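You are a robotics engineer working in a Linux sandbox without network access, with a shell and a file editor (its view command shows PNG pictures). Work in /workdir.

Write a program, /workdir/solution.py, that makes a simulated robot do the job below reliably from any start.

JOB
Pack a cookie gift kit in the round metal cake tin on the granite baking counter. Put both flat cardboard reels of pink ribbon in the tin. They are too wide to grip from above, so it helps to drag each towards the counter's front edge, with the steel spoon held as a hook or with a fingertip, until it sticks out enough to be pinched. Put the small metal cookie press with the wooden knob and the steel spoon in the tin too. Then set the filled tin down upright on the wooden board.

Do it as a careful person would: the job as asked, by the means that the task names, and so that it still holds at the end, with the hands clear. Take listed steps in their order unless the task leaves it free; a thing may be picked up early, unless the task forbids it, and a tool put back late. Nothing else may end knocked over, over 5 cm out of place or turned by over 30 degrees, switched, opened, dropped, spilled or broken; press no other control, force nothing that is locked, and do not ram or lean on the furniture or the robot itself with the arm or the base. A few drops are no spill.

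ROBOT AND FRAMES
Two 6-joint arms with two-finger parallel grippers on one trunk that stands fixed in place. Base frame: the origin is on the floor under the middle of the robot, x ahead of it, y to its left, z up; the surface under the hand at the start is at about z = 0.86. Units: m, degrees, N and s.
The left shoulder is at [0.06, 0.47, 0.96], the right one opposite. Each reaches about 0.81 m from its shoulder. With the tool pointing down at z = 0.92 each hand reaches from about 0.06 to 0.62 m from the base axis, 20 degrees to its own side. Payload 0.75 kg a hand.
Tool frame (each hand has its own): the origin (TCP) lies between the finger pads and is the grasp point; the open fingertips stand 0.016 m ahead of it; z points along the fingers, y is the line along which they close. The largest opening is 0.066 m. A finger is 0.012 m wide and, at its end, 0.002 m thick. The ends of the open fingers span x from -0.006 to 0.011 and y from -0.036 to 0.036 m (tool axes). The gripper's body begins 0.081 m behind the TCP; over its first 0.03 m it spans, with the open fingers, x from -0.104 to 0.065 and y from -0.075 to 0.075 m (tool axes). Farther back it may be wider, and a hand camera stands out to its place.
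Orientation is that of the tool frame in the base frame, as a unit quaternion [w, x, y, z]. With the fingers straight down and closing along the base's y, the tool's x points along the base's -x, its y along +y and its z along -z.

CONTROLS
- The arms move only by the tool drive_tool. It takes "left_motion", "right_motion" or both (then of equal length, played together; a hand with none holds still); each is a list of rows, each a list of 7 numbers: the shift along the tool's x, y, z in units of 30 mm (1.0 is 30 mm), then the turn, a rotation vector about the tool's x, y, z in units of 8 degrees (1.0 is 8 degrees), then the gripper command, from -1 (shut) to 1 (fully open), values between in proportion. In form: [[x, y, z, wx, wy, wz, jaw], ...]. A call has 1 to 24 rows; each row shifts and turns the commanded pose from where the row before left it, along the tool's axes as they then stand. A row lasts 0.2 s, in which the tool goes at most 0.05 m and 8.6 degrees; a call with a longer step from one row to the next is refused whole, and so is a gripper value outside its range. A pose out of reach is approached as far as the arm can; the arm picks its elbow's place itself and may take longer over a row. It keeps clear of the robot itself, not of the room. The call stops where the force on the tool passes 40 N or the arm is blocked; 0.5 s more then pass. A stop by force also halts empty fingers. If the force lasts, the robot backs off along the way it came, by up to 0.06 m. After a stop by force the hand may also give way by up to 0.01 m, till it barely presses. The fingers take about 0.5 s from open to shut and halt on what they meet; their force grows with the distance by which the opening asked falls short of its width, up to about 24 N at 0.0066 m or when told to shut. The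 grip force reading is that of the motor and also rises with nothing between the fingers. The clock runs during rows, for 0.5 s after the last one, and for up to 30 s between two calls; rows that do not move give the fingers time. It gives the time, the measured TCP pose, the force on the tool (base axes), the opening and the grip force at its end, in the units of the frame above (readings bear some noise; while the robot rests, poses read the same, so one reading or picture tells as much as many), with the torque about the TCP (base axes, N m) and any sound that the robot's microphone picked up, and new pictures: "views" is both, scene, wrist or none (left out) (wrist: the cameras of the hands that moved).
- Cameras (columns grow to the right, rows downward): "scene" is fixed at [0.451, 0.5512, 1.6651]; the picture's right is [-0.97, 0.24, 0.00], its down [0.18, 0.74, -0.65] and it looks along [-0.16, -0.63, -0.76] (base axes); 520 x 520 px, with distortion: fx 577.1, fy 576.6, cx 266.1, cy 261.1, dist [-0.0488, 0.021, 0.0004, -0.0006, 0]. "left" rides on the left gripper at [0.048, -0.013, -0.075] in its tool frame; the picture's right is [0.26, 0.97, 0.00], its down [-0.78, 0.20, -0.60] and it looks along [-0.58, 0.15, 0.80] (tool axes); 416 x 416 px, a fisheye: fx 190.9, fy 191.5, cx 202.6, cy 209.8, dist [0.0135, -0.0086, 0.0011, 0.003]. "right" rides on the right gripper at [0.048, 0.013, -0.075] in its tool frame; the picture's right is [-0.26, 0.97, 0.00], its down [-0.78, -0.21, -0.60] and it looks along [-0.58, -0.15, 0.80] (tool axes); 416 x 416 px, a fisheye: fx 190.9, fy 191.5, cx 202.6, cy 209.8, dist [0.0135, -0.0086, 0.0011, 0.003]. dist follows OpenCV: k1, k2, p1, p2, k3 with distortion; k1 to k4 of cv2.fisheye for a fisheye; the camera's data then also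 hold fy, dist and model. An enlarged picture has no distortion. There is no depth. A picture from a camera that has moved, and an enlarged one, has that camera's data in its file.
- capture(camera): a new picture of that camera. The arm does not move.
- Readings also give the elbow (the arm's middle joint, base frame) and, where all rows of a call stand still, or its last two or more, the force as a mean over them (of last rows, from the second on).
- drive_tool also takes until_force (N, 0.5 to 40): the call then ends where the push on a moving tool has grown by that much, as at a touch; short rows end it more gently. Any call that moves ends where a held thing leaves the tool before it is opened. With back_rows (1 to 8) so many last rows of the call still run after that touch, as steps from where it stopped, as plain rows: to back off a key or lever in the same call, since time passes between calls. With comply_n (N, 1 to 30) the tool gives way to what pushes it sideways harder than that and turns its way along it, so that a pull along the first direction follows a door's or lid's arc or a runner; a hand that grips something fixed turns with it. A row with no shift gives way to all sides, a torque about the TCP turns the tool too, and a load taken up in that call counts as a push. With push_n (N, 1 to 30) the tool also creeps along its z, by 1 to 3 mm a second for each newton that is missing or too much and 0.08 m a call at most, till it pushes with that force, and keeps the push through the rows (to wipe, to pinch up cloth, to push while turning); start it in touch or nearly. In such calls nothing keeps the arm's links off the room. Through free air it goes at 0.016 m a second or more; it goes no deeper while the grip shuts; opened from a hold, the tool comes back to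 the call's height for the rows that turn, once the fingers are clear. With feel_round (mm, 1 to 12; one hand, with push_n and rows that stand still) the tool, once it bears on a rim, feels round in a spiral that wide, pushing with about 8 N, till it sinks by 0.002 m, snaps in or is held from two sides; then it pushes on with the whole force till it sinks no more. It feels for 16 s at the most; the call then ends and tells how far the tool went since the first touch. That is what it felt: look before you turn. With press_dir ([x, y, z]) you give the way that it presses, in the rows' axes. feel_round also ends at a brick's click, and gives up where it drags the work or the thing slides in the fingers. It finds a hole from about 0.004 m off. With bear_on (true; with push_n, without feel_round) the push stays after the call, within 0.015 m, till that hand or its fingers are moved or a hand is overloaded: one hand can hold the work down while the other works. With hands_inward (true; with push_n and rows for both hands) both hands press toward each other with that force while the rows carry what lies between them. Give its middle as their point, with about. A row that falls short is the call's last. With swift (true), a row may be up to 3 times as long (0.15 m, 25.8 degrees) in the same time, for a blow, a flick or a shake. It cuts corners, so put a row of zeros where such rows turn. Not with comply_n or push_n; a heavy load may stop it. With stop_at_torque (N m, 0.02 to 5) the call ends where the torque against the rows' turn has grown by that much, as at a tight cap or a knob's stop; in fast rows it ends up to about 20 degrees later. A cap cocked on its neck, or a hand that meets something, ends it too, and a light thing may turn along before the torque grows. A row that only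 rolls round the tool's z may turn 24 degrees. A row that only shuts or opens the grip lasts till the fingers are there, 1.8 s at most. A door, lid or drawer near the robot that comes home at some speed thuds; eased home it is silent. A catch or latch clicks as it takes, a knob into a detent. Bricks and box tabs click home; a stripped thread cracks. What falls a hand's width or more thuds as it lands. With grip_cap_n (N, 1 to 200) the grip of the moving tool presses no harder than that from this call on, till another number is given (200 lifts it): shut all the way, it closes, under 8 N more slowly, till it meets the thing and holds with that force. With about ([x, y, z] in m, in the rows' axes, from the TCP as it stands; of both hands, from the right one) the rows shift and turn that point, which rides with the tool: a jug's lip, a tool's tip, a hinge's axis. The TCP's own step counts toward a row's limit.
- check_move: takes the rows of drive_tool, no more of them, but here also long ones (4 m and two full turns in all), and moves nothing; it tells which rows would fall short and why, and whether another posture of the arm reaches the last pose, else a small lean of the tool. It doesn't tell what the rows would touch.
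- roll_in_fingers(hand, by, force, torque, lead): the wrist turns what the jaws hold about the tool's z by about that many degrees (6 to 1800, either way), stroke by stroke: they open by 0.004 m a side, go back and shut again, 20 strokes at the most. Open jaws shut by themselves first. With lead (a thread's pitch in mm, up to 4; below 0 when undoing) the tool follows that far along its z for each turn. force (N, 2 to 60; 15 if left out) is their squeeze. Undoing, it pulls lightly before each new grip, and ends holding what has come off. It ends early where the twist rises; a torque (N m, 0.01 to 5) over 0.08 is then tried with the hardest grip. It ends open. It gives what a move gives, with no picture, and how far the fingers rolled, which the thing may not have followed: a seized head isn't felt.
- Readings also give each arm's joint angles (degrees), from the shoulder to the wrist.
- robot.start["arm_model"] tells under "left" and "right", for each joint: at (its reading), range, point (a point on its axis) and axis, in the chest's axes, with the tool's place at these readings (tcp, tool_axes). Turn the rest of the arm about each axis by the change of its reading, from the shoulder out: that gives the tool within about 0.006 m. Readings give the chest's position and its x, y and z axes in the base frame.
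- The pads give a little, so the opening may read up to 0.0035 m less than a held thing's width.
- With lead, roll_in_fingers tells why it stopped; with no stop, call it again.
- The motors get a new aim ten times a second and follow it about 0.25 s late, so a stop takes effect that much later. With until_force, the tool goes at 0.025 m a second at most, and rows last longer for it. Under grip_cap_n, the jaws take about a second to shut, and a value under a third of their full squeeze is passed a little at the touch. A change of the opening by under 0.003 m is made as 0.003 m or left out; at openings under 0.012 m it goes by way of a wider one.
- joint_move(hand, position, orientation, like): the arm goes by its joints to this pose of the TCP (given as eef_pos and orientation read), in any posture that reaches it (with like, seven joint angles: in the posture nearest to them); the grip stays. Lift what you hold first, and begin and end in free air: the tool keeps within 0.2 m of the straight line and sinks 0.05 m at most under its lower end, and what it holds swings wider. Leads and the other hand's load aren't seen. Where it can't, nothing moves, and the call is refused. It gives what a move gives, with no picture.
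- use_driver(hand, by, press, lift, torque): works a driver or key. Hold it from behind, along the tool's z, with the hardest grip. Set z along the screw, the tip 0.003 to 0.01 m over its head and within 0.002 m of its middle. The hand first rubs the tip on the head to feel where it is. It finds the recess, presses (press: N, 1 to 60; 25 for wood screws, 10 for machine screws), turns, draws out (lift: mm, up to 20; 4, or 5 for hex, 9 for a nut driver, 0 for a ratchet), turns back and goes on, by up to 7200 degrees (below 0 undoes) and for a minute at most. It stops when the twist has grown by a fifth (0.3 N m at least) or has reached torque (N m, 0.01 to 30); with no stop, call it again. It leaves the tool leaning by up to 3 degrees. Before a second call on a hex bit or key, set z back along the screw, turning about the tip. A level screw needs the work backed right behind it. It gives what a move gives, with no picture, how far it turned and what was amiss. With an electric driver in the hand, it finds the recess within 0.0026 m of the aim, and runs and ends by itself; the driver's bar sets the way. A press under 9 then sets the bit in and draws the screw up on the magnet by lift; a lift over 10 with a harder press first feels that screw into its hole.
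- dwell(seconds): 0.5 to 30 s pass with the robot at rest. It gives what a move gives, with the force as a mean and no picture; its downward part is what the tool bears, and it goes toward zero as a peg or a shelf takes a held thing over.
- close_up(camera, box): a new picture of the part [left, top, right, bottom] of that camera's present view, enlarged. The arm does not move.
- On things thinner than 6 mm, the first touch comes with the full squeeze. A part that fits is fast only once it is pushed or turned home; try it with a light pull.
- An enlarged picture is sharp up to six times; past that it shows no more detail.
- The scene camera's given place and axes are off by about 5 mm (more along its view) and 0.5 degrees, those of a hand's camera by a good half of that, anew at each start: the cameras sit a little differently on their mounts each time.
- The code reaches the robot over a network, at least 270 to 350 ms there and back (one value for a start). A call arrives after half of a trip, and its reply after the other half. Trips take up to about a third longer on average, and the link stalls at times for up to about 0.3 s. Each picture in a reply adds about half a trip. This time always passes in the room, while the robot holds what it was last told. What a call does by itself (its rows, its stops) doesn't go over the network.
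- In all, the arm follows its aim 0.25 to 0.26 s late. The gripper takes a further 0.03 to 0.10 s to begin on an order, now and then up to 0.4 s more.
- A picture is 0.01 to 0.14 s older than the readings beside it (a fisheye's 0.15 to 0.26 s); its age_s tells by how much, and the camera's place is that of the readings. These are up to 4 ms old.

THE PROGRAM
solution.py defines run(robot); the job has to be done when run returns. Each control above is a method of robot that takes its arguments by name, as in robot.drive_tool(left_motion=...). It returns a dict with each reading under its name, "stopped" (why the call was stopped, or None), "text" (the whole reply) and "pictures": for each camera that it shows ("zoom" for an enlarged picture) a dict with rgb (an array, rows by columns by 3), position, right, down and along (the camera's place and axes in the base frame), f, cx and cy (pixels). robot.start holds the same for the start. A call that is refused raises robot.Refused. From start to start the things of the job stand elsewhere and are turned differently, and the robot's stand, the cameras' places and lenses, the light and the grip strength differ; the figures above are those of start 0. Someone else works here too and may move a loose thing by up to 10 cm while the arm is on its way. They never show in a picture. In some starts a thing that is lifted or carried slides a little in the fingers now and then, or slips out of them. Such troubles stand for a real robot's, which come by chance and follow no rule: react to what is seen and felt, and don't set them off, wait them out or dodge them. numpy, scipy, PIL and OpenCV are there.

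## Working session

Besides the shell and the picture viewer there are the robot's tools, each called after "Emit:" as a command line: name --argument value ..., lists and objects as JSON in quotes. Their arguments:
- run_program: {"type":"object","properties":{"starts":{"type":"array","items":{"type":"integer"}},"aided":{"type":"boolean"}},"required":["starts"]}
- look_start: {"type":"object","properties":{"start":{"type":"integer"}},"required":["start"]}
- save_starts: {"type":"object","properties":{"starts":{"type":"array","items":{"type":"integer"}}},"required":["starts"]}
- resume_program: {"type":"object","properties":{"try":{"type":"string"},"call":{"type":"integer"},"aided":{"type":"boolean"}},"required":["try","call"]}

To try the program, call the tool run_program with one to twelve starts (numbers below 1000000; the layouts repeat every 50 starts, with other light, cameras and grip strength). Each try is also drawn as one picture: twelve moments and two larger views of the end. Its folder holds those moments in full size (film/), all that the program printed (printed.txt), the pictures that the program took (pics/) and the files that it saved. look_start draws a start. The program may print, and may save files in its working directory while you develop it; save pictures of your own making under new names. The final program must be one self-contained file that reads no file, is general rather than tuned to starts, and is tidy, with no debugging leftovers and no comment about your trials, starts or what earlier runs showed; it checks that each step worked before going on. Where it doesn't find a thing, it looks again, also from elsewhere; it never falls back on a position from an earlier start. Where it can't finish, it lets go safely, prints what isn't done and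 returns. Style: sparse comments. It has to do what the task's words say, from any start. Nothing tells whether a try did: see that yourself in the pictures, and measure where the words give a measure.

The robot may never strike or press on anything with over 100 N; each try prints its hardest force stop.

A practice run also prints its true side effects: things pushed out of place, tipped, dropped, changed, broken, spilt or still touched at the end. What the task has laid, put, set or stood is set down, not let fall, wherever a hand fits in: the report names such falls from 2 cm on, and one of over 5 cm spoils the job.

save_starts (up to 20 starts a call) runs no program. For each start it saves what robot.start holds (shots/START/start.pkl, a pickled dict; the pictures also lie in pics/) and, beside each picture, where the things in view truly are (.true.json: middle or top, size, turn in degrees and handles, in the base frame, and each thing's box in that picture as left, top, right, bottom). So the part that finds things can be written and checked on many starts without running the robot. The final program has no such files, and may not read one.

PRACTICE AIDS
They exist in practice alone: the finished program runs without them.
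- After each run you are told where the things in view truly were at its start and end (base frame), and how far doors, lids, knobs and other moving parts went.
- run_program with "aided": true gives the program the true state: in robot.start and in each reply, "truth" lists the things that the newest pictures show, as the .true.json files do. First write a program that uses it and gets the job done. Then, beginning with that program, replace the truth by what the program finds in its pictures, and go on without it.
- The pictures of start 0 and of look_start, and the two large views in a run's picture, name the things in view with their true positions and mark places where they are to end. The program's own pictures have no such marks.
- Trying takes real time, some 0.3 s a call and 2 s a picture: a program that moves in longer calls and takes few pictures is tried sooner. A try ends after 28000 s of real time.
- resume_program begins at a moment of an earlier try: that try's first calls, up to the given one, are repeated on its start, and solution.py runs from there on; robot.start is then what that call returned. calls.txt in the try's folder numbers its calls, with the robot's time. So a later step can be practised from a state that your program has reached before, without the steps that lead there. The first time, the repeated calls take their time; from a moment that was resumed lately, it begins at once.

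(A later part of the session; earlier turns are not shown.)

```bash
cd /workdir && cat src/40_steps.py dev/e7.py
```

```text
# ---------------------------------------------------------------- the job

def raised(pose, by):
    return pose[0] + by * UP, pose[1]


def backed(pose, by):
    return pose[0] - by * pose[1][:, 2], pose[1]


def tip_at(point, R):
    return point - R @ FINGERTIP, R


def upper_normal(R):
    return R[:, 1] * np.sign(R[2, 1])


def facing(hand, xy, spread, step=15):
    """Headings round the one in which the arm reaches out to a place, the most natural first."""
    ahead = 0.7 * bearing(xy - hand.chain.shoulder[:2])
    return [ahead + d for d in sorted(range(-spread, spread + 1, step), key=abs)]


class Job(Scene):
    OVERHANG = 0.024

    def close_on(self, hand, pose, opening, back=0.03):
        """From a little way off: open so far, go in and shut."""
        hand.set_jaws(opening)
        hand.reach(*backed(pose, back))
        hand.follow([pose], 0.008)
        hand.set_jaws(0, 4)

    def check_hold(self, hand, name, least, most):
        if not least < hand.width < most:
            raise Trouble("the %s is not in the fingers" % name)

    def over_tin(self, hand, plan):
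        """Bring the load to the first pose of a plan that is made for the tin as it stands then."""
        for _ in range(4):
            poses = plan()
            if poses is None:
                raise Trouble("no room in the tin")
            xy = self.tin.xy
            self.go(hand, *poses[0])
            try:
                self.confirm(hand, self.tin)
                return [(p + at(self.tin.xy - xy, 0), R) for p, R in poses]
            except Moved:
                self.find_again(hand, self.tin)
        raise Trouble("the tin keeps moving")

    def floor_spots(self, radius):
        """Places on the tin's floor, and the room round a disc of this radius at each."""
        rings = [r * AROUND[::n, :2] for r, n in ((0, 360), (0.015, 40), (0.03, 20), (0.04, 15), (0.05, 12))]
        spots = self.tin.xy + np.vstack(rings)
        points = np.c_[spots, np.full(len(spots), self.tin_base + 0.01)]
        return spots, Obstacles(self.prisms(self.board)).gaps(points) - radius

    # ---- reels

    def overhang(self, xy):
        return self.edge(xy[1]) + REEL_R - xy[0]

    def pinch_pose(self, xy, R):
        """The pose that has the lower finger just under an overhanging reel and clear of the counter."""
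        rim = at(xy, TOP) - REEL_R * unit(at(R[:, 2], 0))
        depth = min((self.edge(rim[1]) - rim[0] - 0.005) / R[0, 2], 0.024)
        return rim + R @ ([0, 0, depth] - FINGERTIP) + 0.024 * upper_normal(R), R

    def pinch_room(self, reel, xy, R):
        pose = self.pinch_pose(xy, R)
        if self.right.chain.margin(self.right.joints(*pose)) < 12:
            return -1
        return self.right.room(self.obstacles(reel, counter=False), (pose, backed(pose, 0.04)), 0.064)

    def pinch_frame(self, reel, xy, lean=66):
        frames = [tool_frame(yaw, lean, -90) for yaw in (0, -10, 10, -20, 20, -30)]
        return choose(frames, lambda R: self.pinch_room(reel, xy, R), 0.012, 0.002)

    def slide_gap(self, obstacles, path):
        """How close a reel comes to other things along a path, not counting how close it lies at the start."""
        points = np.vstack([np.linspace(a, b, 12) for a, b in zip(path, path[1:])])
        gaps = obstacles.gaps(np.c_[points, np.full(len(points), self.level(path[0]) + 0.004)]) - REEL_R
        gone = np.linalg.norm(points - path[0], axis=1)
        return float((gaps + np.maximum(0.008 - gaps[0] - 0.2 * gone, 0)).min())

    def way_to_edge(self, reel):
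        """The cost and path of the best slide that leaves the reel where it can be pinched."""
        obstacles, best = self.obstacles(reel, counter=False), (np.inf, None)
        for y in reel.xy[1] + np.arange(-0.2, 0.201, 0.02):
            goal = np.array([self.edge(y) + REEL_R - self.OVERHANG, y])
            R = self.pinch_frame(reel, goal)
            if R is None:
                continue
            awkward = 12 * max(0.012 - self.pinch_room(reel, goal, R), 0) + 0.1 * abs(R[1, 2])
            corners = [[]] + [[np.array([max(reel.xy[0] + dx, self.edge(y) + 0.03), y])] for dx in (0, -0.03, 0.03)]
            for corner in corners:
                path = [reel.xy, *corner, goal]
                cost = np.linalg.norm(np.diff(path, axis=0), axis=1).sum() + 0.02 * len(corner) + awkward
                cost += 25 * max(0.01 - self.slide_gap(obstacles, path), 0)
                best = min(best, (cost, path), key=lambda b: b[0])
        return best

    def fingertip_frame(self, reel, path):
        hand, obstacles, top = self.right, self.obstacles(reel), self.level(reel.xy) + REEL_H

        def room(R):
            ends = [tip_at(at(xy, top), R) for xy in path]
            return hand.room(obstacles, ends + [raised(ends[0], 0.06), raised(ends[-1], 0.06)], 0)

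        frames = [tool_frame(yaw, lean, roll) for lean in (0, 12, 24, 35) for roll in (0, -90)
                  for yaw in ((0, 30, -30, 60) if lean == 0 else facing(hand, reel.xy, 40, 20))]
        return choose(frames, room, 0.01, 0.003)

    def slide(self, reel, path):
        """Drag a reel along a path with the tip of the shut fingers pressed on it."""
        hand, top = self.right, self.level(reel.xy) + REEL_H
        behind = np.array([0.0 if self.in_tin(reel.xy) else 0.01, 0])
        R = self.fingertip_frame(reel, [xy + behind for xy in path])
        if R is None:
            raise Trouble("no room for a fingertip on the reel")

        def tip(xy, height):
            return tip_at(at(xy + behind, top + height), R)

        self.go(hand, *tip(reel.xy, 0.06))
        self.confirm(hand, reel)
        hand.set_jaws(0)
        hand.reach(*tip(reel.xy, 0.009))
        hand.follow([tip(reel.xy, -0.004)], 0.006)
        hand.follow([tip(xy, -0.004) for xy in (reel.xy, *path[1:])], 0.008)
        here = hand.pose()
        reel.xy, reel.sure = (here[0] + here[1] @ FINGERTIP)[:2] - behind, 0
        hand.follow([raised(here, 0.012), raised(here, 0.06)], 0.012)
        hand.set_jaws(MAX_OPEN)
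        if reel not in self.observe(hand):
            self.find_again(hand, reel)

    def pinch(self, reel):
        hand = self.right
        R = self.pinch_frame(reel, reel.xy)
        self.go(hand, *raised(backed(self.pinch_pose(reel.xy, R), 0.05), 0.045))
        self.confirm(hand, reel, 0.005)
        pose = self.pinch_pose(reel.xy, R)
        self.close_on(hand, pose, 0.064)
        self.check_hold(hand, "reel", 0.015, 0.04)
        self.reels.remove(reel)
        hand.load = cylinder_points(np.array([0, 0, 0.035]), [0, 1, 0], REEL_R, REEL_H)
        hand.follow([raised(pose, 0.05)], 0.01)

    def held_reel(self, view):
        hand = self.right
        self.check_hold(hand, "reel", 0.015, 0.03)
        middle = find_held_reel(view, hand)
        note("held", None if middle is None else mm(middle))  #DEV
        if middle is None:
            raise Trouble("the reel is not in the fingers")
        hand.load = cylinder_points(middle, [0, 1, 0], REEL_R, REEL_H)
        return middle

    def lay_poses(self, held, xy, yaw, lean):
        """Over the rim; the held reel touching the floor; the lower finger having let it down; up again."""
        R0, R1, ahead = tool_frame(yaw, 30, -90), tool_frame(yaw, lean, -90), heading(yaw)
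        foot = at(xy, self.tin_base + TIN_FLOOR) + REEL_R * ahead
        touch = foot - R0 @ (held + [0, 0, REEL_R]) + REEL_H / 2 * upper_normal(R0), R0
        clear = tip_at(foot - 0.076 * ahead + 0.018 * UP + MAX_OPEN / 2 * upper_normal(R1), R1)
        return [raised(touch, 0.08), touch, clear, raised(clear, 0.07)]

    def plan_lay(self, held):
        hand, obstacles = self.right, self.obstacles(counter=False)
        spots, rooms = self.floor_spots(REEL_R)

        def room(option):
            poses = self.lay_poses(held, spots[option[0]], *option[1:])
            gap = min(rooms[option[0]], hand.room(obstacles, poses[2:], MAX_OPEN))
            return gap if gap < 0 else min(gap, hand.room(obstacles, poses[:2], MAX_OPEN, hand.load))

        options = itertools.product(np.argsort(-rooms)[:14], facing(hand, self.tin.xy, 75), (30, 20, 10))
        best = choose(options, room, 0.012, -0.004)
        note("lay", best, best and room(best))  #DEV
        return best and self.lay_poses(held, spots[best[0]], *best[1:])

    def lay(self):
        """Stand the held reel on its far edge in the tin, and let it down along the lower finger."""
        hand = self.right
        held = self.held_reel(hand.look())
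        over, touch, clear, away = self.over_tin(hand, lambda: self.plan_lay(held))
        slid = touch[1] @ (self.held_reel(self.view) - held)
        touch = touch[0] - slid, touch[1]
        hand.reach(*raised(touch, 0.07))
        hand.reach(*raised(touch, 0.012), 0.012)
        hand.follow([touch], 0.006)
        self.check_hold(hand, "reel", 0.015, 0.035)
        hand.load = None
        hand.set_jaws(MAX_OPEN, 6)
        hand.follow([clear], 0.004)
        hand.follow([away], 0.015)
        reel = Thing(touch[0] + touch[1] @ (held + [0, 0, REEL_R]) - REEL_R * unit(at(touch[1][:, 2], 0)), 0)
        self.reels.append(reel)
        self.find_again(hand, reel)
        return reel

    def tidy(self, reel):
        """Slide a reel in the tin to the wall, beside the other one, to leave the floor free."""
        obstacles = self.obstacles(reel, self.board, counter=False)
        others = [other for other in self.reels if other is not reel and self.in_tin(other.xy)]
        across = heading(bearing(self.tin.xy - self.right.chain.shoulder[:2]) + 90)[:2]

        def cost(path):
            beside = abs(apart(path[1], others[0].xy) - 2 * REEL_R - 0.005) if others else -abs((path[1] - self.tin.xy) @ across)
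            return beside + 0.1 * apart(*path) + 10 * max(0.002 - self.slide_gap(obstacles, path), 0)

        paths = sorted(([reel.xy, self.tin.xy + (TIN_R - REEL_R - 0.005) * way] for way in AROUND[::6, :2]), key=cost)
        for path in paths[:12]:
            if self.fingertip_frame(reel, path) is not None:
                return self.slide(reel, path)

    def pack_reel(self):
        ways = [(self.way_to_edge(reel), reel) for reel in self.reels if not self.in_tin(reel.xy)]
        (cost, path), reel = min(ways, key=lambda way: way[0][0])
        note("slide", cost, np.round(path, 4), self.overhang(reel.xy))  #DEV
        if self.overhang(reel.xy) < 0.018 or self.pinch_frame(reel, reel.xy) is None:
            if path is None:
                raise Trouble("no way to the edge for a reel")
            return self.slide(reel, path)
        self.pinch(reel)
        self.tidy(self.lay())

    # ---- cookie press

    def knob_pose(self, xy, R):
        return tip_at(at(xy, self.level(xy) + 0.027) + 0.009 * R[:, 2], R)

    def press_load(self, R):
        p, _ = self.knob_pose(np.zeros(2), R)
        return (cylinder_points(at((0, 0), TOP + STAR_H / 2), UP, PRESS_R, STAR_H) - p) @ R

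    def plan_press_down(self, hand, lean):
        obstacles = self.obstacles(self.press, self.board, counter=False)
        spots, rooms = self.floor_spots(PRESS_R)
        spare = np.minimum(rooms + PRESS_R, np.linalg.norm(spots[:, None] - spots, axis=2) - PRESS_R).max(1)
        order = np.argsort(-np.minimum(rooms, 0.008) - 0.2 * spare)[:16]

        def room(option):
            pose = self.knob_pose(spots[option[0]], tool_frame(option[1], lean))
            return min(rooms[option[0]] + 0.002, hand.room(obstacles, (pose, raised(pose, 0.078)), 0.04))

        best = choose(itertools.product(order, facing(hand, self.tin.xy, 90)), room, 0.008, 0.004)
        if best:
            pose = self.knob_pose(spots[best[0]], tool_frame(best[1], lean))
            return [raised(pose, 0.078), pose]

    def pack_press(self):
        press, obstacles = self.press, self.obstacles(self.press)
        for lean, hand in itertools.product((0, 12, 22, 32), self.hands):
            def room(R):
                pose = self.knob_pose(press.xy, R)
                return hand.room(obstacles, (pose, backed(pose, 0.06), raised(pose, 0.03)), 0.044)

            R = choose([tool_frame(yaw, lean) for yaw in facing(hand, press.xy, 90)], room, 0.012, 0.006)
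            if R is not None and self.plan_press_down(hand, lean):
                break
        else:
            return self.bring_tin_near()
        note("press", hand.name, lean)  #DEV
        self.go(hand, *backed(self.knob_pose(press.xy, R), 0.06))
        self.confirm(hand, press)
        pose = self.knob_pose(press.xy, R)
        self.close_on(hand, pose, 0.044)
        self.check_hold(hand, "press", 0.01, 0.027)
        self.press, hand.load = None, self.press_load(R)
        hand.follow([raised(pose, 0.03)], 0.01)
        over, down = self.over_tin(hand, lambda: self.plan_press_down(hand, lean))
        self.check_hold(hand, "press", 0.01, 0.027)
        hand.reach(*raised(down, 0.068))
        hand.reach(*raised(down, 0.012), 0.012)
        hand.follow([raised(down, -0.001)], 0.006)
        self.let_go(hand, down, 0.04)
        self.press = Thing(down[0] + down[1] @ [0.003, 0, TIP - 0.009], 0)
        self.find_again(hand, self.press)

    def let_go(self, hand, pose, opening, rise=0.075):
        hand.load = None
        hand.set_jaws(opening, 3)
        hand.follow([raised(pose, rise)], 0.012)
        hand.set_jaws(MAX_OPEN)

    # ---- spoon

    def spoon_pose(self, grip, middle, frame):
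        """The tool's pose for a grip (place along the handle, lean, roll) on a spoon whose x axis runs to its bowl."""
        along, lean, roll = grip
        return tip_at(middle + frame @ [along, 0, -0.003], frame @ tool_frame(0, lean, roll))

    def spoon_load(self, grip):
        bowl = np.c_[AROUND[::30, :2] * [BOWL_L / 2, BOWL_W / 2] + [0.065, 0], np.full(12, -0.002)]
        handle = np.linspace([-SPOON_L / 2, 0, 0], [0.035, 0, 0], 14)
        p, R = self.spoon_pose(grip, np.zeros(3), np.eye(3))
        return (np.vstack([bowl, handle]) - p) @ R

    def spoon_rests(self):
        """Ways for the spoon to lie, bowl on the floor and handle on the rim: room, middle, frame."""
        things, wall = Obstacles(self.prisms(self.tin, self.board, self.spoon)), Obstacles([prism(self.tin.xy, 2, TIN_R, hollow=True)])
        outline = self.spoon_load((0, 0, 0)) @ DOWN.T + self.spoon_pose((0, 0, 0), np.zeros(3), np.eye(3))[0]
        rests = []
        for yaw, aside, inside in itertools.product(range(0, 360, 10), (0, -0.015, 0.015, -0.03, 0.03), (0.165, 0.15)):
            frame = turn(UP, yaw) @ turn([0, 1, 0], np.degrees(np.arcsin((TIN_H - TIN_FLOOR - 0.001) / inside)))
            rim = at(self.tin.xy, self.tin_base + TIN_H + 0.002) + turn(UP, yaw) @ [-np.sqrt(TIN_R ** 2 - aside ** 2), aside, 0]
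            middle = rim + frame[:, 0] * (inside - SPOON_L / 2)
            points = middle + outline @ frame.T
            rests.append((min(things.gaps(points).min(), wall.gaps(points[:12]).min()), middle, frame))
        return sorted(rests, key=lambda rest: -min(rest[0], 0.008))

    def plan_spoon_down(self, hand, grip, rests):
        obstacles = self.obstacles(self.spoon, self.board, counter=False)

        def room(rest):
            pose = self.spoon_pose(grip, *rest[1:])
            return min(rest[0] + 0.004, hand.room(obstacles, (pose, raised(pose, 0.075)), 0.022))

        best = choose(rests[:60], room, 0.008, 0.002)
        if best:
            pose = self.spoon_pose(grip, *best[1:])
            return [raised(pose, 0.075), pose, best[1:]]

    def pack_spoon(self):
        spoon, obstacles, rests = self.spoon, self.obstacles(self.spoon, counter=False), self.spoon_rests()

        def pick(grip):
            return self.spoon_pose(grip, at(spoon.xy, TOP + 0.003), turn(UP, spoon.yaw))

        for lean, hand, along, roll in itertools.product((0, 12, -12, 22, -22), self.hands[::-1], (-0.015, 0, -0.035), (0, 180)):
            grip = along, lean, roll
            if hand.room(obstacles, (pick(grip), backed(pick(grip), 0.08)), 0.026) > 0.005 and self.plan_spoon_down(hand, grip, rests):
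                break
        else:
            return self.bring_tin_near()
        note("spoon", hand.name, grip)  #DEV
        self.go(hand, *backed(pick(grip), 0.08))
        self.confirm(hand, spoon, 0.015)
        pose = pick(grip)
        self.close_on(hand, raised(pose, -0.002), 0.026, 0.015)
        hand.look()  #DEV
        hand.follow([raised(pose, 0.025)], 0.008)
        self.check_hold(hand, "spoon", 0.002, 0.014)
        self.spoon, hand.load = None, self.spoon_load(grip)
        over, down, (middle, frame) = self.over_tin(hand, lambda: self.plan_spoon_down(hand, grip, self.spoon_rests()))
        self.check_hold(hand, "spoon", 0.002, 0.014)
        hand.reach(*raised(down, 0.065))
        hand.reach(*raised(down, 0.012), 0.012)
        hand.follow([raised(down, 0.001)], 0.006)
        hand.look()  #DEV
        self.let_go(hand, down, 0.022)
        self.spoon = Thing(middle, 0, bearing(frame[:, 0]))
        self.find_again(hand, self.tin)

    # ---- tin

    def wall_pose(self, grip, xy, base, turned=0.0):
        """The tool's pose for a grip (bearing on the rim, way along it, lean) on the tin's wall."""
        side, way, lean = grip
        point = at(xy, base + TIN_H - 0.034) + (TIN_R - 0.001) * heading(side + turned)
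        return tip_at(point, tool_frame(side + turned + way, lean))

    def tin_load(self, grip):
        p, R = self.wall_pose(grip, (0, 0), 0)
        return (cylinder_points(np.array([0, 0, TIN_H / 2]), UP, TIN_R, TIN_H) - p) @ R

    def plan_carry(self, hand, goals, base):
        """A grip on the tin's wall, a goal and a turn of the tin on the way there."""
        near = self.obstacles(self.tin)
        far = self.obstacles(self.tin, *self.contents(), *[self.board] * (base > TOP), counter=False)
        toward = bearing(hand.chain.shoulder[:2] - self.tin.xy)
        grips = []
        for lean, off, way in itertools.product((0, 15, -15, 25), sorted(range(-90, 91, 15), key=abs), (90, -90)):
            grip = toward + off, way, lean
            pose = self.wall_pose(grip, self.tin.xy, self.tin_base)
            if hand.room(near, (pose, raised(pose, 0.06)), 0.03) > 0.004:
                grips.append(grip)

        def room(option):
            goal, grip, turned = option
            pose = self.wall_pose(grip, goal, base, turned)
            if abs(wrap(hand.joints(*pose)[5]) if hand.joints(*pose) is not None else 999) > 165:
                return -1
            return hand.room(far, (pose, raised(pose, 0.06)), 0.03)

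        for goal in goals:
            plan = choose(itertools.product([goal], grips[:24], (0, 30, -30, 60, -60, 90, -90)), room, 0.025, 0.008)
            if plan:
                return plan

    def carry_tin(self, hand, plan, base):
        goal, grip, turned = plan
        note("carry", hand.name, plan)  #DEV
        tin = self.tin
        self.find_again(hand, tin)
        self.go(hand, *raised(self.wall_pose(grip, tin.xy, self.tin_base), 0.06))
        self.observe(hand)
        pose = self.wall_pose(grip, tin.xy, self.tin_base)
        hand.set_jaws(0.03)
        hand.reach(*raised(pose, 0.045))
        hand.follow([pose], 0.01)
        hand.set_jaws(0, 4)
        hand.look()  #DEV
        down = self.wall_pose(grip, goal, base, turned)
        rise = 0.035
        hand.follow([raised(pose, rise + base - self.tin_base)], 0.008)
        hand.feel_sag()
        hand.look()  #DEV
        hand.follow([raised(down, rise)], 0.015)
        hand.reach(*raised(down, rise))
        hand.look()  #DEV
        hand.trim[:] = 0
        hand.follow([raised(down, -0.001)], 0.006)
        hand.look()  #DEV
        self.let_go(hand, down, 0.026, 0.06)
        self.shift_tin(goal, turned)
        self.tin_base, tin.sure = base, 0
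        self.find_again(hand, tin)

    def bring_tin_near(self):
        """Move the tin along the counter to where both hands reach it well."""
        obstacles = self.obstacles(self.tin, *self.contents(), counter=False)
        spots = Grid(0.3, 0.56, -0.3, 0.12, 0.01).points(TOP + 0.005).reshape(-1, 3)
        spots = spots[(obstacles.gaps(spots) > TIN_R + 0.02) & (spots[:, 0] > self.edge(spots[:, 1]) + TIN_R + 0.02), :2]

        def stretch(xy):
            return max(apart(xy, self.left.chain.shoulder), apart(xy, self.right.chain.shoulder)) + 0.1 * apart(xy, self.tin.xy)

        def clear(xy):
            line = np.linspace(at(self.tin.xy, TOP + 0.02), at(xy, TOP + 0.02), 12)
            gaps = obstacles.gaps(line) - TIN_R
            return gaps.min() > min(gaps[0] - 0.002, 0.01)

        goals = [xy for xy in sorted(spots, key=stretch) if stretch(xy) < stretch(self.tin.xy) - 0.015 and clear(xy)]
        for hand in self.hands:
            plan = self.plan_carry(hand, goals[:12], TOP)
            if plan:
                return self.carry_tin(hand, plan, TOP)
        raise Trouble("the tin is out of reach")

    def set_tin_on_board(self):
        board = self.board
        along = heading(board.yaw)[:2] * np.sign(heading(board.yaw)[0])
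        spots = [board.xy + a * along + b * along[::-1] * [-1, 1] for a in (-0.02, -0.01, -0.03) for b in (0, -0.008, 0.008)]
        rim = TIN_R * AROUND[::10] + [0, 0, TOP + TIN_H]
        goals = sorted(spots, key=lambda xy: -min(self.clutter.gaps(rim + at(xy, 0)).min(), 0.012))
        for hand in self.hands[::-1]:
            plan = self.plan_carry(hand, goals[:3], TOP + BOARD_H)
            if plan:
                return self.carry_tin(hand, plan, TOP + BOARD_H)
        self.bring_tin_near()

    # ---- the whole

    def next_step(self):
        if not all(self.in_tin(reel.xy) for reel in self.reels):
            return self.pack_reel
        if not self.in_tin(self.press.xy):
            return self.pack_press
        if not self.in_tin(self.spoon.xy):
            return self.pack_spoon
        if self.tin_base == TOP:
            return self.set_tin_on_board

def run(robot):
    try:
        J=Job(robot); J.map_counter(); J.survey()
        for k in range(20):
            step=J.next_step()
            if step is None: break
            note('=====',step.__name__)
            try: step()
            except Moved as e: note('MOVED',e)
        for h in J.hands: J.park(h)
    except Trouble as e: print('TROUBLE',e)
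    finally: dump()
```

```bash
cd /workdir && cat src/25_hand.py src/17_room.py src/20_arm.py dev/offline.py dev/devtools.py dev/show.py
```

```text
def finger_corners(width, side):
    """The corners of one finger's sections from the tip backward, in tool axes: (section, corner, xyz)."""
    sections = [(TIP, -0.0012, 0.0082, 0.0, 0.002), (-0.005, -0.009, 0.014, 0.002, 0.014),
                (-0.045, -0.023, 0.026, 0.006, 0.027), (-0.058, -0.027, 0.031, 0.007, 0.029),
                (-0.081, -0.018, 0.024, 0.008, 0.030)]
    return np.array([[(x, side * (width / 2 + y), z) for x, y in ((x0, y0), (x1, y0), (x1, y1), (x0, y1))]
                     for z, x0, x1, y0, y1 in sections])


@functools.lru_cache(maxsize=None)
def gripper_balls(millimetres):
    """Balls that outline the gripper at an opening: rows of x, y, z and radius in tool axes."""
    balls = []
    for side in (-1, 1):
        corners = finger_corners(millimetres / 1000, side)
        for a, b in zip(corners, corners[1:]):
            for t in np.arange(0, 1, 0.008 / (a[0, 2] - b[0, 2])):
                balls += [(*corner, 0.0) for corner in a + t * (b - a)]
    for x, y in itertools.product(np.linspace(-0.094, 0.055, 11), np.linspace(-0.065, 0.065, 10)):
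        balls += [(x, y, z, 0.01) for z in ((-0.091, -0.11, -0.13) if abs(y) > 0.06 or not -0.09 < x < 0.05 else (-0.091,))]
    balls += [(0.05, y, -0.08, 0.018) for y in (-0.013, 0.013)] + [(0, 0, z, 0.05) for z in (-0.15, -0.18, -0.21)]
    return np.array(balls)


def cylinder_points(centre, axis, radius, height):
    across = np.linalg.svd([axis])[2][1:]
    ring = radius * AROUND[::max(int(0.6 / radius), 1), :2] @ across
    return np.vstack([centre + ring + h * np.asarray(axis) for h in (-height / 2, 0, height / 2)])


class Hand:
    """One arm. Poses passed in and out are true ones, in the frame of the counter's map."""
    # How far each joint trails its command while it turns up or down (degrees).
    TRAIL = np.array([[0.12, 0.68, 0.38, 0.15, 0.05, 0.2], [-0.08, -1.25, -0.42, -0.15, -0.25, -0.1]])
    # The outline of an open finger as its camera sees it.
    OUTLINE = [((-0.0211, 0.0383, -0.04), (-0.0011, 0.0329, TIP), 14), ((-0.0011, 0.0329, TIP), (0.0082, 0.0329, TIP), 8),
               ((0.0082, 0.0349, TIP), (0.012, 0.0469, -0.005), 12)]

    def __init__(self, robot, name, counter):
        start = robot.start
        self.robot, self.name, self.counter = robot, name, counter
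        self.side = 1 if name == "left" else -1
        self.chain = Chain(start["arm_model"][name], np.array(start["chest position"]), start["chest axes"])
        self.read(start)
        self.aim_p, self.aim_R = self.read_p, self.read_R
        self.jaw = 1.0
        self.rising, self.trim = np.ones(6, bool), np.zeros(6)
        self.stopped = None
        self.load = None
        view = View(start["pictures"][name])
        self.cam_p = np.array([0.0483, -0.0128 * self.side, -0.075])
        self.cam_R = self.read_R.T @ view.R
        self.fixes = []
        self.offsets = np.zeros(9)
        self.rest_p, self.rest_R = np.zeros(3), np.eye(3)
        self.open_views = [view]
        self.calibrate()

    def read(self, reply):
        w, x, y, z = reply[self.name + "_orientation"]
        self.read_p = np.array(reply[self.name + "_eef_pos"], float)
        self.read_R = Rotation.from_quat([x, y, z, w]).as_matrix()
        self.q = np.array(reply[self.name + "_joint angles"], float)[Chain.JOINTS]
        self.width = reply[self.name + "_grip_width"]
        self.squeeze = reply[self.name + "_gripper_force"]
        self.force = np.array(reply[self.name + "_force"], float)

    def calibrate(self):
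        """Find where the camera sits on the hand, from the outline of the open fingers."""
        view = self.open_views[0]
        grey = blur(log_grey(np.mean([v.rgb for v in self.open_views], 0)), 0.7)
        points, along, sides = [], [], []
        for side, (a, b, n) in itertools.product((-1, 1), self.OUTLINE):
            a, b = np.multiply(a, [1, side, 1]), np.multiply(b, [1, side, 1])
            points += [a + (b - a) * (k + 0.8) / (n + 0.6) for k in range(n)]
            along += [0.01 * (b - a)] * n
            sides += [side] * n
        points, along, sides = np.array(points), np.array(along), np.array(sides)

        def contrast(cam, gap):
            c = points - cam[..., None, :]
            uv = view.pixels_local(c @ self.cam_R)
            e = unit(view.pixels_local((c + along) @ self.cam_R) - uv)
            out = gap * sides[:, None] * np.stack([e[..., 1], -e[..., 0]], -1)
            a, b = (map_coordinates(grey, np.moveaxis(u[..., ::-1], -1, 0), order=1) for u in (uv + out, uv - out))
            return np.tanh(2 * (a - b)).mean(-1) + 0.3 * (a - b).mean(-1)

        steps = np.arange(-10, 10.1, 1.25) * 1e-3
        tries = [0.0483, -0.0128 * self.side, -0.075] + np.array(list(itertools.product(steps, steps, steps)))
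        best = tries[contrast(tries, 2.0).argmax()] * 1e3
        self.cam_p = 1e-3 * minimize(lambda c: -contrast(c * 1e-3, 1.2), best, method="Nelder-Mead", options={
            "xatol": 0.05, "fatol": 1e-3, "initial_simplex": best + np.vstack([np.zeros(3), np.eye(3)])}).x
        note(self.name, "camera", mm(self.cam_p), contrast(self.cam_p, 1.2))  #DEV
        if self.fixes:
            self._learn()

    def _error(self, q, offsets):
        p0, R0 = self.chain.forward(q)
        p1, R1 = self.chain.forward(q + offsets[:6])
        return p1 - p0 + offsets[6:], R1 @ R0.T

    def pose(self):
        dp, dR = self._error(self.q, self.offsets)
        return self.read_p + dp + self.rest_p, self.rest_R @ dR @ self.read_R

    def as_read(self, p, R):
        q = self.chain.inverse(p, R)
        dp, dR = self._error(self.q if q is None else q - self.offsets[:6], self.offsets)
        return p - dp - self.rest_p, dR.T @ self.rest_R.T @ R

    def _learn(self):
        """Fit joint offsets to the camera poses found so far, and keep what is left over at the last one."""
        prior = np.array([2.0] * 6 + [0.008] * 3)
        scale = np.array([0.0015] * 3 + [0.008] * 3)
        A, b = [np.diag(1 / prior)], [np.zeros(9)]
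        for q, read_p, read_R, cam_p, cam_R in self.fixes[-24:]:
            R = cam_R @ self.cam_R.T
            p = cam_p - R @ self.cam_p
            dp, dR = self._error(q, self.offsets)
            J = np.zeros((6, 9))
            for i, e in enumerate(np.eye(9) * prior * 0.01):
                dp1, dR1 = self._error(q, self.offsets + e)
                J[:, i] = np.r_[dp1 - dp, cv2.Rodrigues(dR1 @ dR.T)[0].ravel()] / e[i]
            A.append(J / scale[:, None])
            b.append((np.r_[p - read_p - dp, rotvec(R @ (dR @ read_R).T)] + J @ self.offsets) / scale)
        self.offsets = np.linalg.lstsq(np.vstack(A), np.concatenate(b), rcond=None)[0]
        dp, dR = self._error(q, self.offsets)
        self.rest_p, self.rest_R = p - read_p - dp, R @ (dR @ read_R).T

    def _hide_fingers(self, view, cam_R):
        for side in (-1, 1):
            corners = finger_corners(self.width, side)
            for a, b in zip(corners, corners[1:]):
                for t in (0, 0.25, 0.5, 0.75):
                    piece = np.vstack([a + t * (b - a), a + (t + 0.25) * (b - a)])
                    uv = view.pixels_local((piece - self.cam_p) @ cam_R)
                    cv2.fillConvexPoly(view.usable, cv2.convexHull(np.clip(uv, -5e3, 5e3).astype(np.int32)), 0)
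        view.bare = view.usable.copy()  #DEV
        if self.load is not None and np.ptp(self.load, axis=0).max() < 0.1:
            uv = view.pixels_local((self.load - self.cam_p) @ cam_R)
            cv2.fillConvexPoly(view.usable, cv2.convexHull(uv.astype(np.int32)), 0)
        view.usable = cv2.erode(view.usable, np.ones((5, 5)))

    def look(self):
        """A picture from the hand at rest; where it shows enough granite, it also corrects the hand's pose."""
        reply = self.drive([[0.0] * 6 + [self.jaw]] * 2, views="wrist")
        view = View(reply["pictures"].get(self.name) or self.robot.capture(camera=self.name)["pictures"][self.name])
        p, R = self.pose()
        before = p, R  #DEV
        view.p, view.R = p + R @ self.cam_p, R @ self.cam_R
        self._hide_fingers(view, self.cam_R)
        view.located = self.counter.locate(view, 14 if len(self.fixes) > 1 else 40) or self.counter.locate(view, 55)
        view.adapt()
        if view.located:
            self.fixes.append((self.q, self.read_p, self.read_R, view.p, view.R))
            self._learn()
        p, R = self.pose()  #DEV
        note(self.name, "look", len(LOG), view.located, "pos", p.round(4), "surprise", mm(p - before[0]), deg(R @ before[1].T), "hidden", mm(p - self.read_p), deg(R @ self.read_R.T))  #DEV
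        keep("look", self, view, truth=reply.get("truth"))  #DEV
        return view

    def drive(self, rows, **options):
        for i in range(0, len(rows), 24):
            reply = self.robot.drive_tool(**{self.name + "_motion": rows[i:i + 24]}, **options)
            self.read(reply)
            self.stopped = reply["stopped"]
            if self.stopped or "short" in reply["text"]:
                note(self.name, "STOPPED", self.stopped, self.force, self.width, [(k, v) for k, v in reply.items() if not k.startswith(("left_", "right_", "chest", "text", "truth", "pictures"))])  #DEV
                self.stopped = self.stopped or "fell short"
                self.aim_p, self.aim_R = self.chain.forward(self.q + self._trail())
                self.trim = np.zeros(6)
                break
        return reply

    def between(self, start, end, step):
        """Poses along a straight line, rolling the way round that the last joint allows."""
        (p0, R0), (p1, R1) = start, end
        swing = np.cross(R0[:, 2], R1[:, 2])
        size = np.degrees(np.arctan2(np.linalg.norm(swing), R0[:, 2] @ R1[:, 2]))
        axis = unit(swing + 1e-12)
        roll = angle_about(R1[:, 2], turn(axis, size) @ R0[:, 0], R1[:, 0])

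        def poses(n):
            return [(p0 + t * (p1 - p0), turn(axis, t * size) @ R0 @ turn(UP, t * roll)) for t in np.arange(1, n + 1) / n]

        if abs(roll) > 20:
            joints = [self.chain.inverse(*pose) for pose in [start] + poses(8)]
            if np.abs(np.diff([q[5] for q in joints if q is not None])).max(initial=0) > 180:
                roll -= np.sign(roll) * 360
        return poses(int(np.ceil(max(np.linalg.norm(p1 - p0) / step, np.hypot(size, roll) / min(7.0, 300 * step), 1))))

    def _trail(self):
        return np.where(self.rising, *self.TRAIL)

    def follow(self, poses, step=0.03, **options):
        """Drive through the poses, leading each joint by its friction."""
        rows, here, held = [], (self.read_p, self.read_R), self.q
        for pose in poses:
            there = self.as_read(np.asarray(pose[0], float), pose[1])
            for p, R in self.between(here, there, step):
                q = self.chain.inverse(p, R)
                if q is not None:
                    moving = np.abs(q - held) > 0.08
                    self.rising, held = np.where(moving, q > held, self.rising), np.where(moving, q, held)
                    p, R = self.chain.forward(q + self._trail() + self.trim)
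                spin = rotvec(self.aim_R.T @ R)
                n = int(np.ceil(max(np.linalg.norm(p - self.aim_p) / 0.048, np.degrees(np.linalg.norm(spin)) / 8.4, 1)))
                shift = (p - self.aim_p) / n
                for _ in range(n):
                    rows.append([float(v) for v in (*self.aim_R.T @ shift / 0.03, *np.degrees(spin) / n / 8, self.jaw)])
                    self.aim_p, self.aim_R = self.aim_p + shift, self.aim_R @ cv2.Rodrigues(spin / n)[0]
            rows.append([0.0] * 6 + [self.jaw])
            here = there
        self.drive(rows[:-1], **options)
        note(self.name, "move", np.round(poses[-1][0], 4), "err", mm(self.pose()[0] - poses[-1][0]), deg(self.pose()[1] @ poses[-1][1].T), "F", self.force, "w", self.width, self.squeeze)  #DEV
        if self.stopped:
            raise Trouble("the %s arm stopped: %s" % (self.name, self.stopped))

    def feel_sag(self):
        """In free air: take what the joints now trail beyond their friction as the sag to make up for."""
        aim = self.chain.inverse(self.aim_p, self.aim_R)
        if aim is not None:
            self.trim = aim - self.q - self._trail()
        if aim is None or np.abs(self.trim).max() > 2.5:
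            note(self.name, "RESYNC", self.trim)  #DEV
            self.aim_p, self.aim_R = self.chain.forward(self.q + self._trail())
            self.trim = np.zeros(6)

    def reach(self, p, R, step=0.02, within=0.002, tries=3):
        """Go to a pose in free air, and work off what is left."""
        for _ in range(tries):
            self.follow([(p, R)], step)
            self.feel_sag()
            now_p, now_R = self.pose()
            if np.linalg.norm(now_p - p) < within and np.linalg.norm(rotvec(now_R @ R.T)) < 12 * within:
                break

    def joints(self, p, R):
        """The joint angles for a pose, or None if it is not comfortably in reach."""
        q = self.chain.inverse(p - self.offsets[6:] - self.rest_p, R)
        return q if self.chain.margin(q) > 5 else None

    def gap(self, obstacles, p, R, opening=None, load=None):
        """The least distance of arm, gripper and load from the obstacles; -1 out of reach."""
        q = self.joints(p, R)
        if q is None:
            return -1.0
        balls = gripper_balls(int(1000 * (self.width if opening is None else opening)))
        forearm = np.linspace(p + R @ self.chain.to_wrist, self.chain.elbow_at(q), 8)
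        load = np.zeros((0, 3)) if load is None else load
        gaps = obstacles.gaps(np.vstack([p + balls[:, :3] @ R.T, forearm, p + load @ R.T]))
        return float((gaps - np.r_[balls[:, 3], np.full(8, 0.05), np.zeros(len(load))]).min())

    def room(self, obstacles, poses, opening, load=None):
        gap = 1.0
        for p, R in poses:
            gap = min(gap, self.gap(obstacles, p, R, opening, load))
            if gap < 0:
                break
        return gap

    def route_gap(self, obstacles, poses, least):
        gap, before = 1.0, self.q
        for start, end in zip(poses, poses[1:]):
            for p, R in self.between(start, end, 0.02):
                q = self.chain.inverse(p - self.offsets[6:] - self.rest_p, R)
                if self.chain.margin(q) < 1 or np.abs(q - before).max() > 40:
                    return -1.0
                before = q
                if self.chain.margin(q) > 5:
                    gap = min(gap, self.gap(obstacles, p, R, load=self.load))
                if gap < least:
                    return gap
        return gap

    def travel(self, obstacles, p, R, step=0.035):
        """Go to a pose through free air, by way of raised poses where the straight way is not clear."""
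        start, end = self.pose(), (np.asarray(p, float), R)
        ends = [self.gap(obstacles, *pose, load=self.load) for pose in (start, end)]
        wanted = min([0.03 if self.load is None else 0.018] + [gap - 0.003 for gap in ends if gap > -1])

        def aside(pose, rise, back):
            return pose[0] + rise * UP + back * unit(at(self.chain.shoulder - pose[0], 0)), pose[1]

        ways = [[]]
        for rise, back in itertools.product((0.02, 0.045, 0.08, 0.13), (0.0, 0.05, 0.12)):
            a, b = aside(start, rise, back), aside(end, rise, back)
            ways += [[a], [b], [a, b]]
        for y, (rise, back) in itertools.product((0.12, 0.25), ((0.0, 0.0), (0.06, 0.03), (0.12, 0.08))):
            middle = np.array([0.27, y * self.side, 1.08]), DOWN
            ways.append([aside(start, rise, back), middle, aside(end, rise, back)])
        best, least = None, min(wanted, 0.004)
        for way in ways:
            gap = self.route_gap(obstacles, [start, *way, end], least)
            if gap >= least:
                best, least = way, gap + 0.002
                if gap >= wanted:
                    break
        if best is None:
            raise Trouble("no clear way for the %s arm" % self.name)
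        self.follow([*best, end], step)
        self.feel_sag()

    def set_jaws(self, opening, rows=1, **options):
        jaws = np.linspace(self.jaw, np.clip(2 * opening / MAX_OPEN - 1, -1, 1), rows + 1)[1:]
        self.jaw = float(jaws[-1])
        self.drive([[0.0] * 6 + [float(jaw)] for jaw in jaws], **options)
        note(self.name, "jaws", opening, "w", self.width, self.squeeze, "pos", self.pose()[0].round(4), "F", self.force)  #DEV


# ---------------------------------------------------------------- obstacles

def prism(xy, top, radius=0.0, half=(0.0, 0.0), yaw=0.0, hollow=False):
    """An upright body that stands on the floor: a rounded box, or with `hollow` its thin wall."""
    return [xy[0], xy[1], np.radians(yaw), half[0], half[1], radius, top, hollow]


class Obstacles:
    def __init__(self, prisms, clutter=None):
        self.x, self.y, yaw, self.long, self.wide, self.radius, self.top, hollow = np.array(prisms, float).T
        self.cos, self.sin, self.hollow = np.cos(yaw), np.sin(yaw), hollow > 0
        self.clutter = clutter

    def gaps(self, points):
        dx, dy, rise = points[:, :1] - self.x, points[:, 1:2] - self.y, points[:, 2:] - self.top
        u = np.abs(dx * self.cos + dy * self.sin) - self.long
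        v = np.abs(dy * self.cos - dx * self.sin) - self.wide
        flat = np.hypot(np.maximum(u, 0), np.maximum(v, 0)) + np.minimum(np.maximum(u, v), 0) - self.radius
        flat = np.where(self.hollow, np.abs(flat) - 0.002, flat)
        gaps = (np.hypot(np.maximum(flat, 0), np.maximum(rise, 0)) + np.minimum(np.maximum(flat, rise), 0)).min(1)
        return np.minimum(gaps, self.clutter.gaps(points)) if self.clutter else gaps


class Clutter:
    """All else on the counter. Space counts as free above any line of sight that ends on bare granite."""

    def __init__(self, views, edge, known):
        self.grid = Grid(0.1, 0.8, -0.6, 0.5, 0.01)
        levels = np.arange(46) * self.grid.step
        free = np.zeros(self.grid.shape + levels.shape, bool)
        for view in views:
            rgb = view.rgb * view.balance
            grain = grain_of(rgb, 0.7) * cv2.erode(view.usable, np.ones((5, 5)))
            bare = (grain > 0.5 * np.percentile(grain[grain > 0], 80)) & (np.abs(hues(blur(rgb, 2))[0]) < 0.12)
            bare = cv2.dilate(cv2.erode(bare.astype(np.uint8), np.ones((15, 15))), np.ones((11, 11)))
            for k, level in enumerate(levels[:15]):
                uv = view.pixels(self.grid.points(TOP + level)).astype(np.float32)
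                free[..., k] |= cv2.remap(bare, uv[..., 0], uv[..., 1], cv2.INTER_NEAREST) > 0
        free[..., 0] |= free[..., 1]
        height = (~np.logical_or.accumulate(free, axis=2)).sum(2).astype(np.uint8)
        floor = self.grid.points(TOP)
        cleared = known.gaps(floor.reshape(-1, 3)).reshape(self.grid.shape) < 0.015
        cleared |= floor[..., 0] < edge(floor[..., 1]) + 0.06
        for operation, size in ((cv2.MORPH_OPEN, 5), (cv2.MORPH_CLOSE, 7)):
            height = cv2.morphologyEx(height * ~cleared, operation, np.ones((size, size)))
        self.height = height * ~cleared  #DEV
        self.distance = (distance_transform_edt(np.arange(len(levels)) >= (height * ~cleared)[..., None]) - 0.5) * self.grid.step

    def gaps(self, points):
        return map_coordinates(self.distance, ((points - at(self.grid.origin, TOP)) / self.grid.step).T,
                               order=1, mode="nearest")


# ---------------------------------------------------------------- arms

class Chain:
    """Forward and inverse kinematics of one arm, in the elbow-up posture."""
    JOINTS = [0, 1, 3, 4, 5, 6]

    def __init__(self, model, chest, chest_axes):
        B = np.array(chest_axes, float).T
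        self.q0 = np.array(model["at"])[self.JOINTS]
        self.range = np.array(model["range"])[self.JOINTS]
        self.point = np.array(model["point"])[self.JOINTS] @ B.T + chest
        self.axis = unit(np.array(model["axis"])[self.JOINTS] @ B.T)
        self.p0 = B @ model["tcp"] + chest
        self.R0 = Rotation.from_matrix(B @ np.array(model["tool_axes"]).T).as_matrix()
        self.shoulder, self.elbow, self.wrist = self.point[1], self.point[2], self.point[4]
        self.upper = np.linalg.norm(self.elbow - self.shoulder)
        self.fore = np.linalg.norm(self.wrist - self.elbow)
        self.to_wrist = self.R0.T @ (self.wrist - self.p0)

    def forward(self, q):
        p, R = self.p0, self.R0
        for i in range(5, -1, -1):
            T = turn(self.axis[i], q[i] - self.q0[i])
            p, R = self.point[i] + T @ (p - self.point[i]), T @ R
        return p, R

    def elbow_at(self, q):
        d = q - self.q0
        return self.shoulder + turn(self.axis[0], d[0]) @ turn(self.axis[1], d[1]) @ (self.elbow - self.shoulder)

    def inverse(self, p, R):
        a, S, E, W = self.axis, self.shoulder, self.elbow, self.wrist
        w = p + R @ self.to_wrist
        bend = (self.upper ** 2 + self.fore ** 2 - (w - S) @ (w - S)) / (2 * self.upper * self.fore)
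        if abs(bend) >= 1:
            return None
        d1 = angle_about(a[0], W - S, w - S)
        now = angle_about(a[2], S - E, W - E)
        d3 = np.sign(now) * np.degrees(np.arccos(bend)) - now
        T1, T3 = turn(a[0], d1), turn(a[2], d3)
        d2 = angle_about(a[1], E + T3 @ (W - E) - S, T1.T @ (w - S))
        M = (T1 @ turn(a[1], d2) @ T3).T @ R @ self.R0.T
        now = angle_about(a[4], a[3], a[5])
        d5 = np.sign(now) * np.degrees(np.arccos(np.clip(a[3] @ M @ a[5], -1, 1))) - now
        T5 = turn(a[4], d5)
        d4 = angle_about(a[3], T5 @ a[5], M @ a[5])
        d6 = angle_about(a[5], a[4], (turn(a[3], d4) @ T5).T @ M @ a[4])
        return wrap(self.q0 + [d1, d2, d3, d4, d5, d6])

    def margin(self, q):
        """Degrees left to the nearest joint limit, stretched elbow or straight wrist."""
        if q is None:
            return -90.0
        return float(min((q - self.range[:, 0]).min(), (self.range[:, 1] - q).min(),
                         0.6 * (q[2] - 10), 0.6 * (q[4] - 12)))
import sys;sys.path.append("/workdir")
import glob,pickle,json,time,sys
from PIL import Image,ImageDraw
for _f in sorted(glob.glob('/workdir/src/*.py')): exec(compile(open(_f).read(),_f,'exec'))
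def note(*a): pass
def keep(*a,**k): pass
def mm(v): return (np.asarray(v) * 1000).round(1)
def deg(R): return np.degrees(rotvec(R)).round(1)
def mkview(d):
    v=View.__new__(View);v.__dict__.update(d['view'] if 'view' in d else d);return v
def loadlog(p): return pickle.load(open(glob.glob(f'/workdir/runs/{p}/log.pkl')[0],'rb'))
def start(s): return pickle.load(open(f'/workdir/shots/{s}/start.pkl','rb'))
def sheet(ims,cols,path='/workdir/pics/a.png'):
    ims=[i if isinstance(i,Image.Image) else Image.fromarray(np.clip(i,0,255).astype(np.uint8)) for i in ims]
    w=max(i.size[0] for i in ims)+3;h=max(i.size[1] for i in ims)+3
    o=Image.new('RGB',(w*cols,h*((len(ims)+cols-1)//cols)))
    for k,i in enumerate(ims):o.paste(i,(w*(k%cols),h*(k//cols)))
    o.save(path)
np.set_printoptions(suppress=True,linewidth=170)

import pickle, copy
LOG = []
CLOCK = [0.0]
NOTES = open("notes.txt", "w")
def note(*a): print(*a, file=NOTES, flush=True)
def mm(v): return (np.asarray(v) * 1000).round(1)
def deg(R): return np.degrees(rotvec(R)).round(1)
def keep(tag, hand, view, **kw):
    d = dict(tag=tag, view=dict(view.__dict__), **kw)
    if hand is not None:
        d.update(hand=hand.name, q=hand.q, read=(hand.read_p, hand.read_R), pose=hand.pose(), width=hand.width, cam=(hand.cam_p, hand.cam_R))
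    LOG.append(d)
def dump(): pickle.dump(LOG, open('log.pkl', 'wb'))
def T(o, name): return [np.array(t['centre']) for t in o['truth'] if t['name'] == name]
def scene_zoom(robot, X, half, tag='scene'):
    sc = View(robot.start['pictures']['scene'])
    u, v = sc.pixels(X); h = max(half / np.linalg.norm(X - sc.p) * sc.f[0], 30)
    u, v = np.clip([u, v], h, 520 - h)
    o = robot.close_up(camera='scene', box=[int(u - h), int(v - h), int(u + h), int(v + h)])
    z = View(o['pictures']['zoom']); keep(tag, None, z, truth=o.get('truth')); return z, o
exec(open('/workdir/dev/offline.py').read())
L=loadlog(sys.argv[1]); ims=[]
for k in map(int,sys.argv[2:]):
    v=mkview(L[k]); im=v.rgb.copy()
    c,_=cv2.findContours(v.usable,cv2.RETR_LIST,cv2.CHAIN_APPROX_NONE); cv2.drawContours(im,c,-1,(0,255,0),1)
    cv2.putText(im,str(k),(3,14),0,0.5,(255,255,0)); ims.append(im)
sheet(ims,min(4,len(ims)))
```

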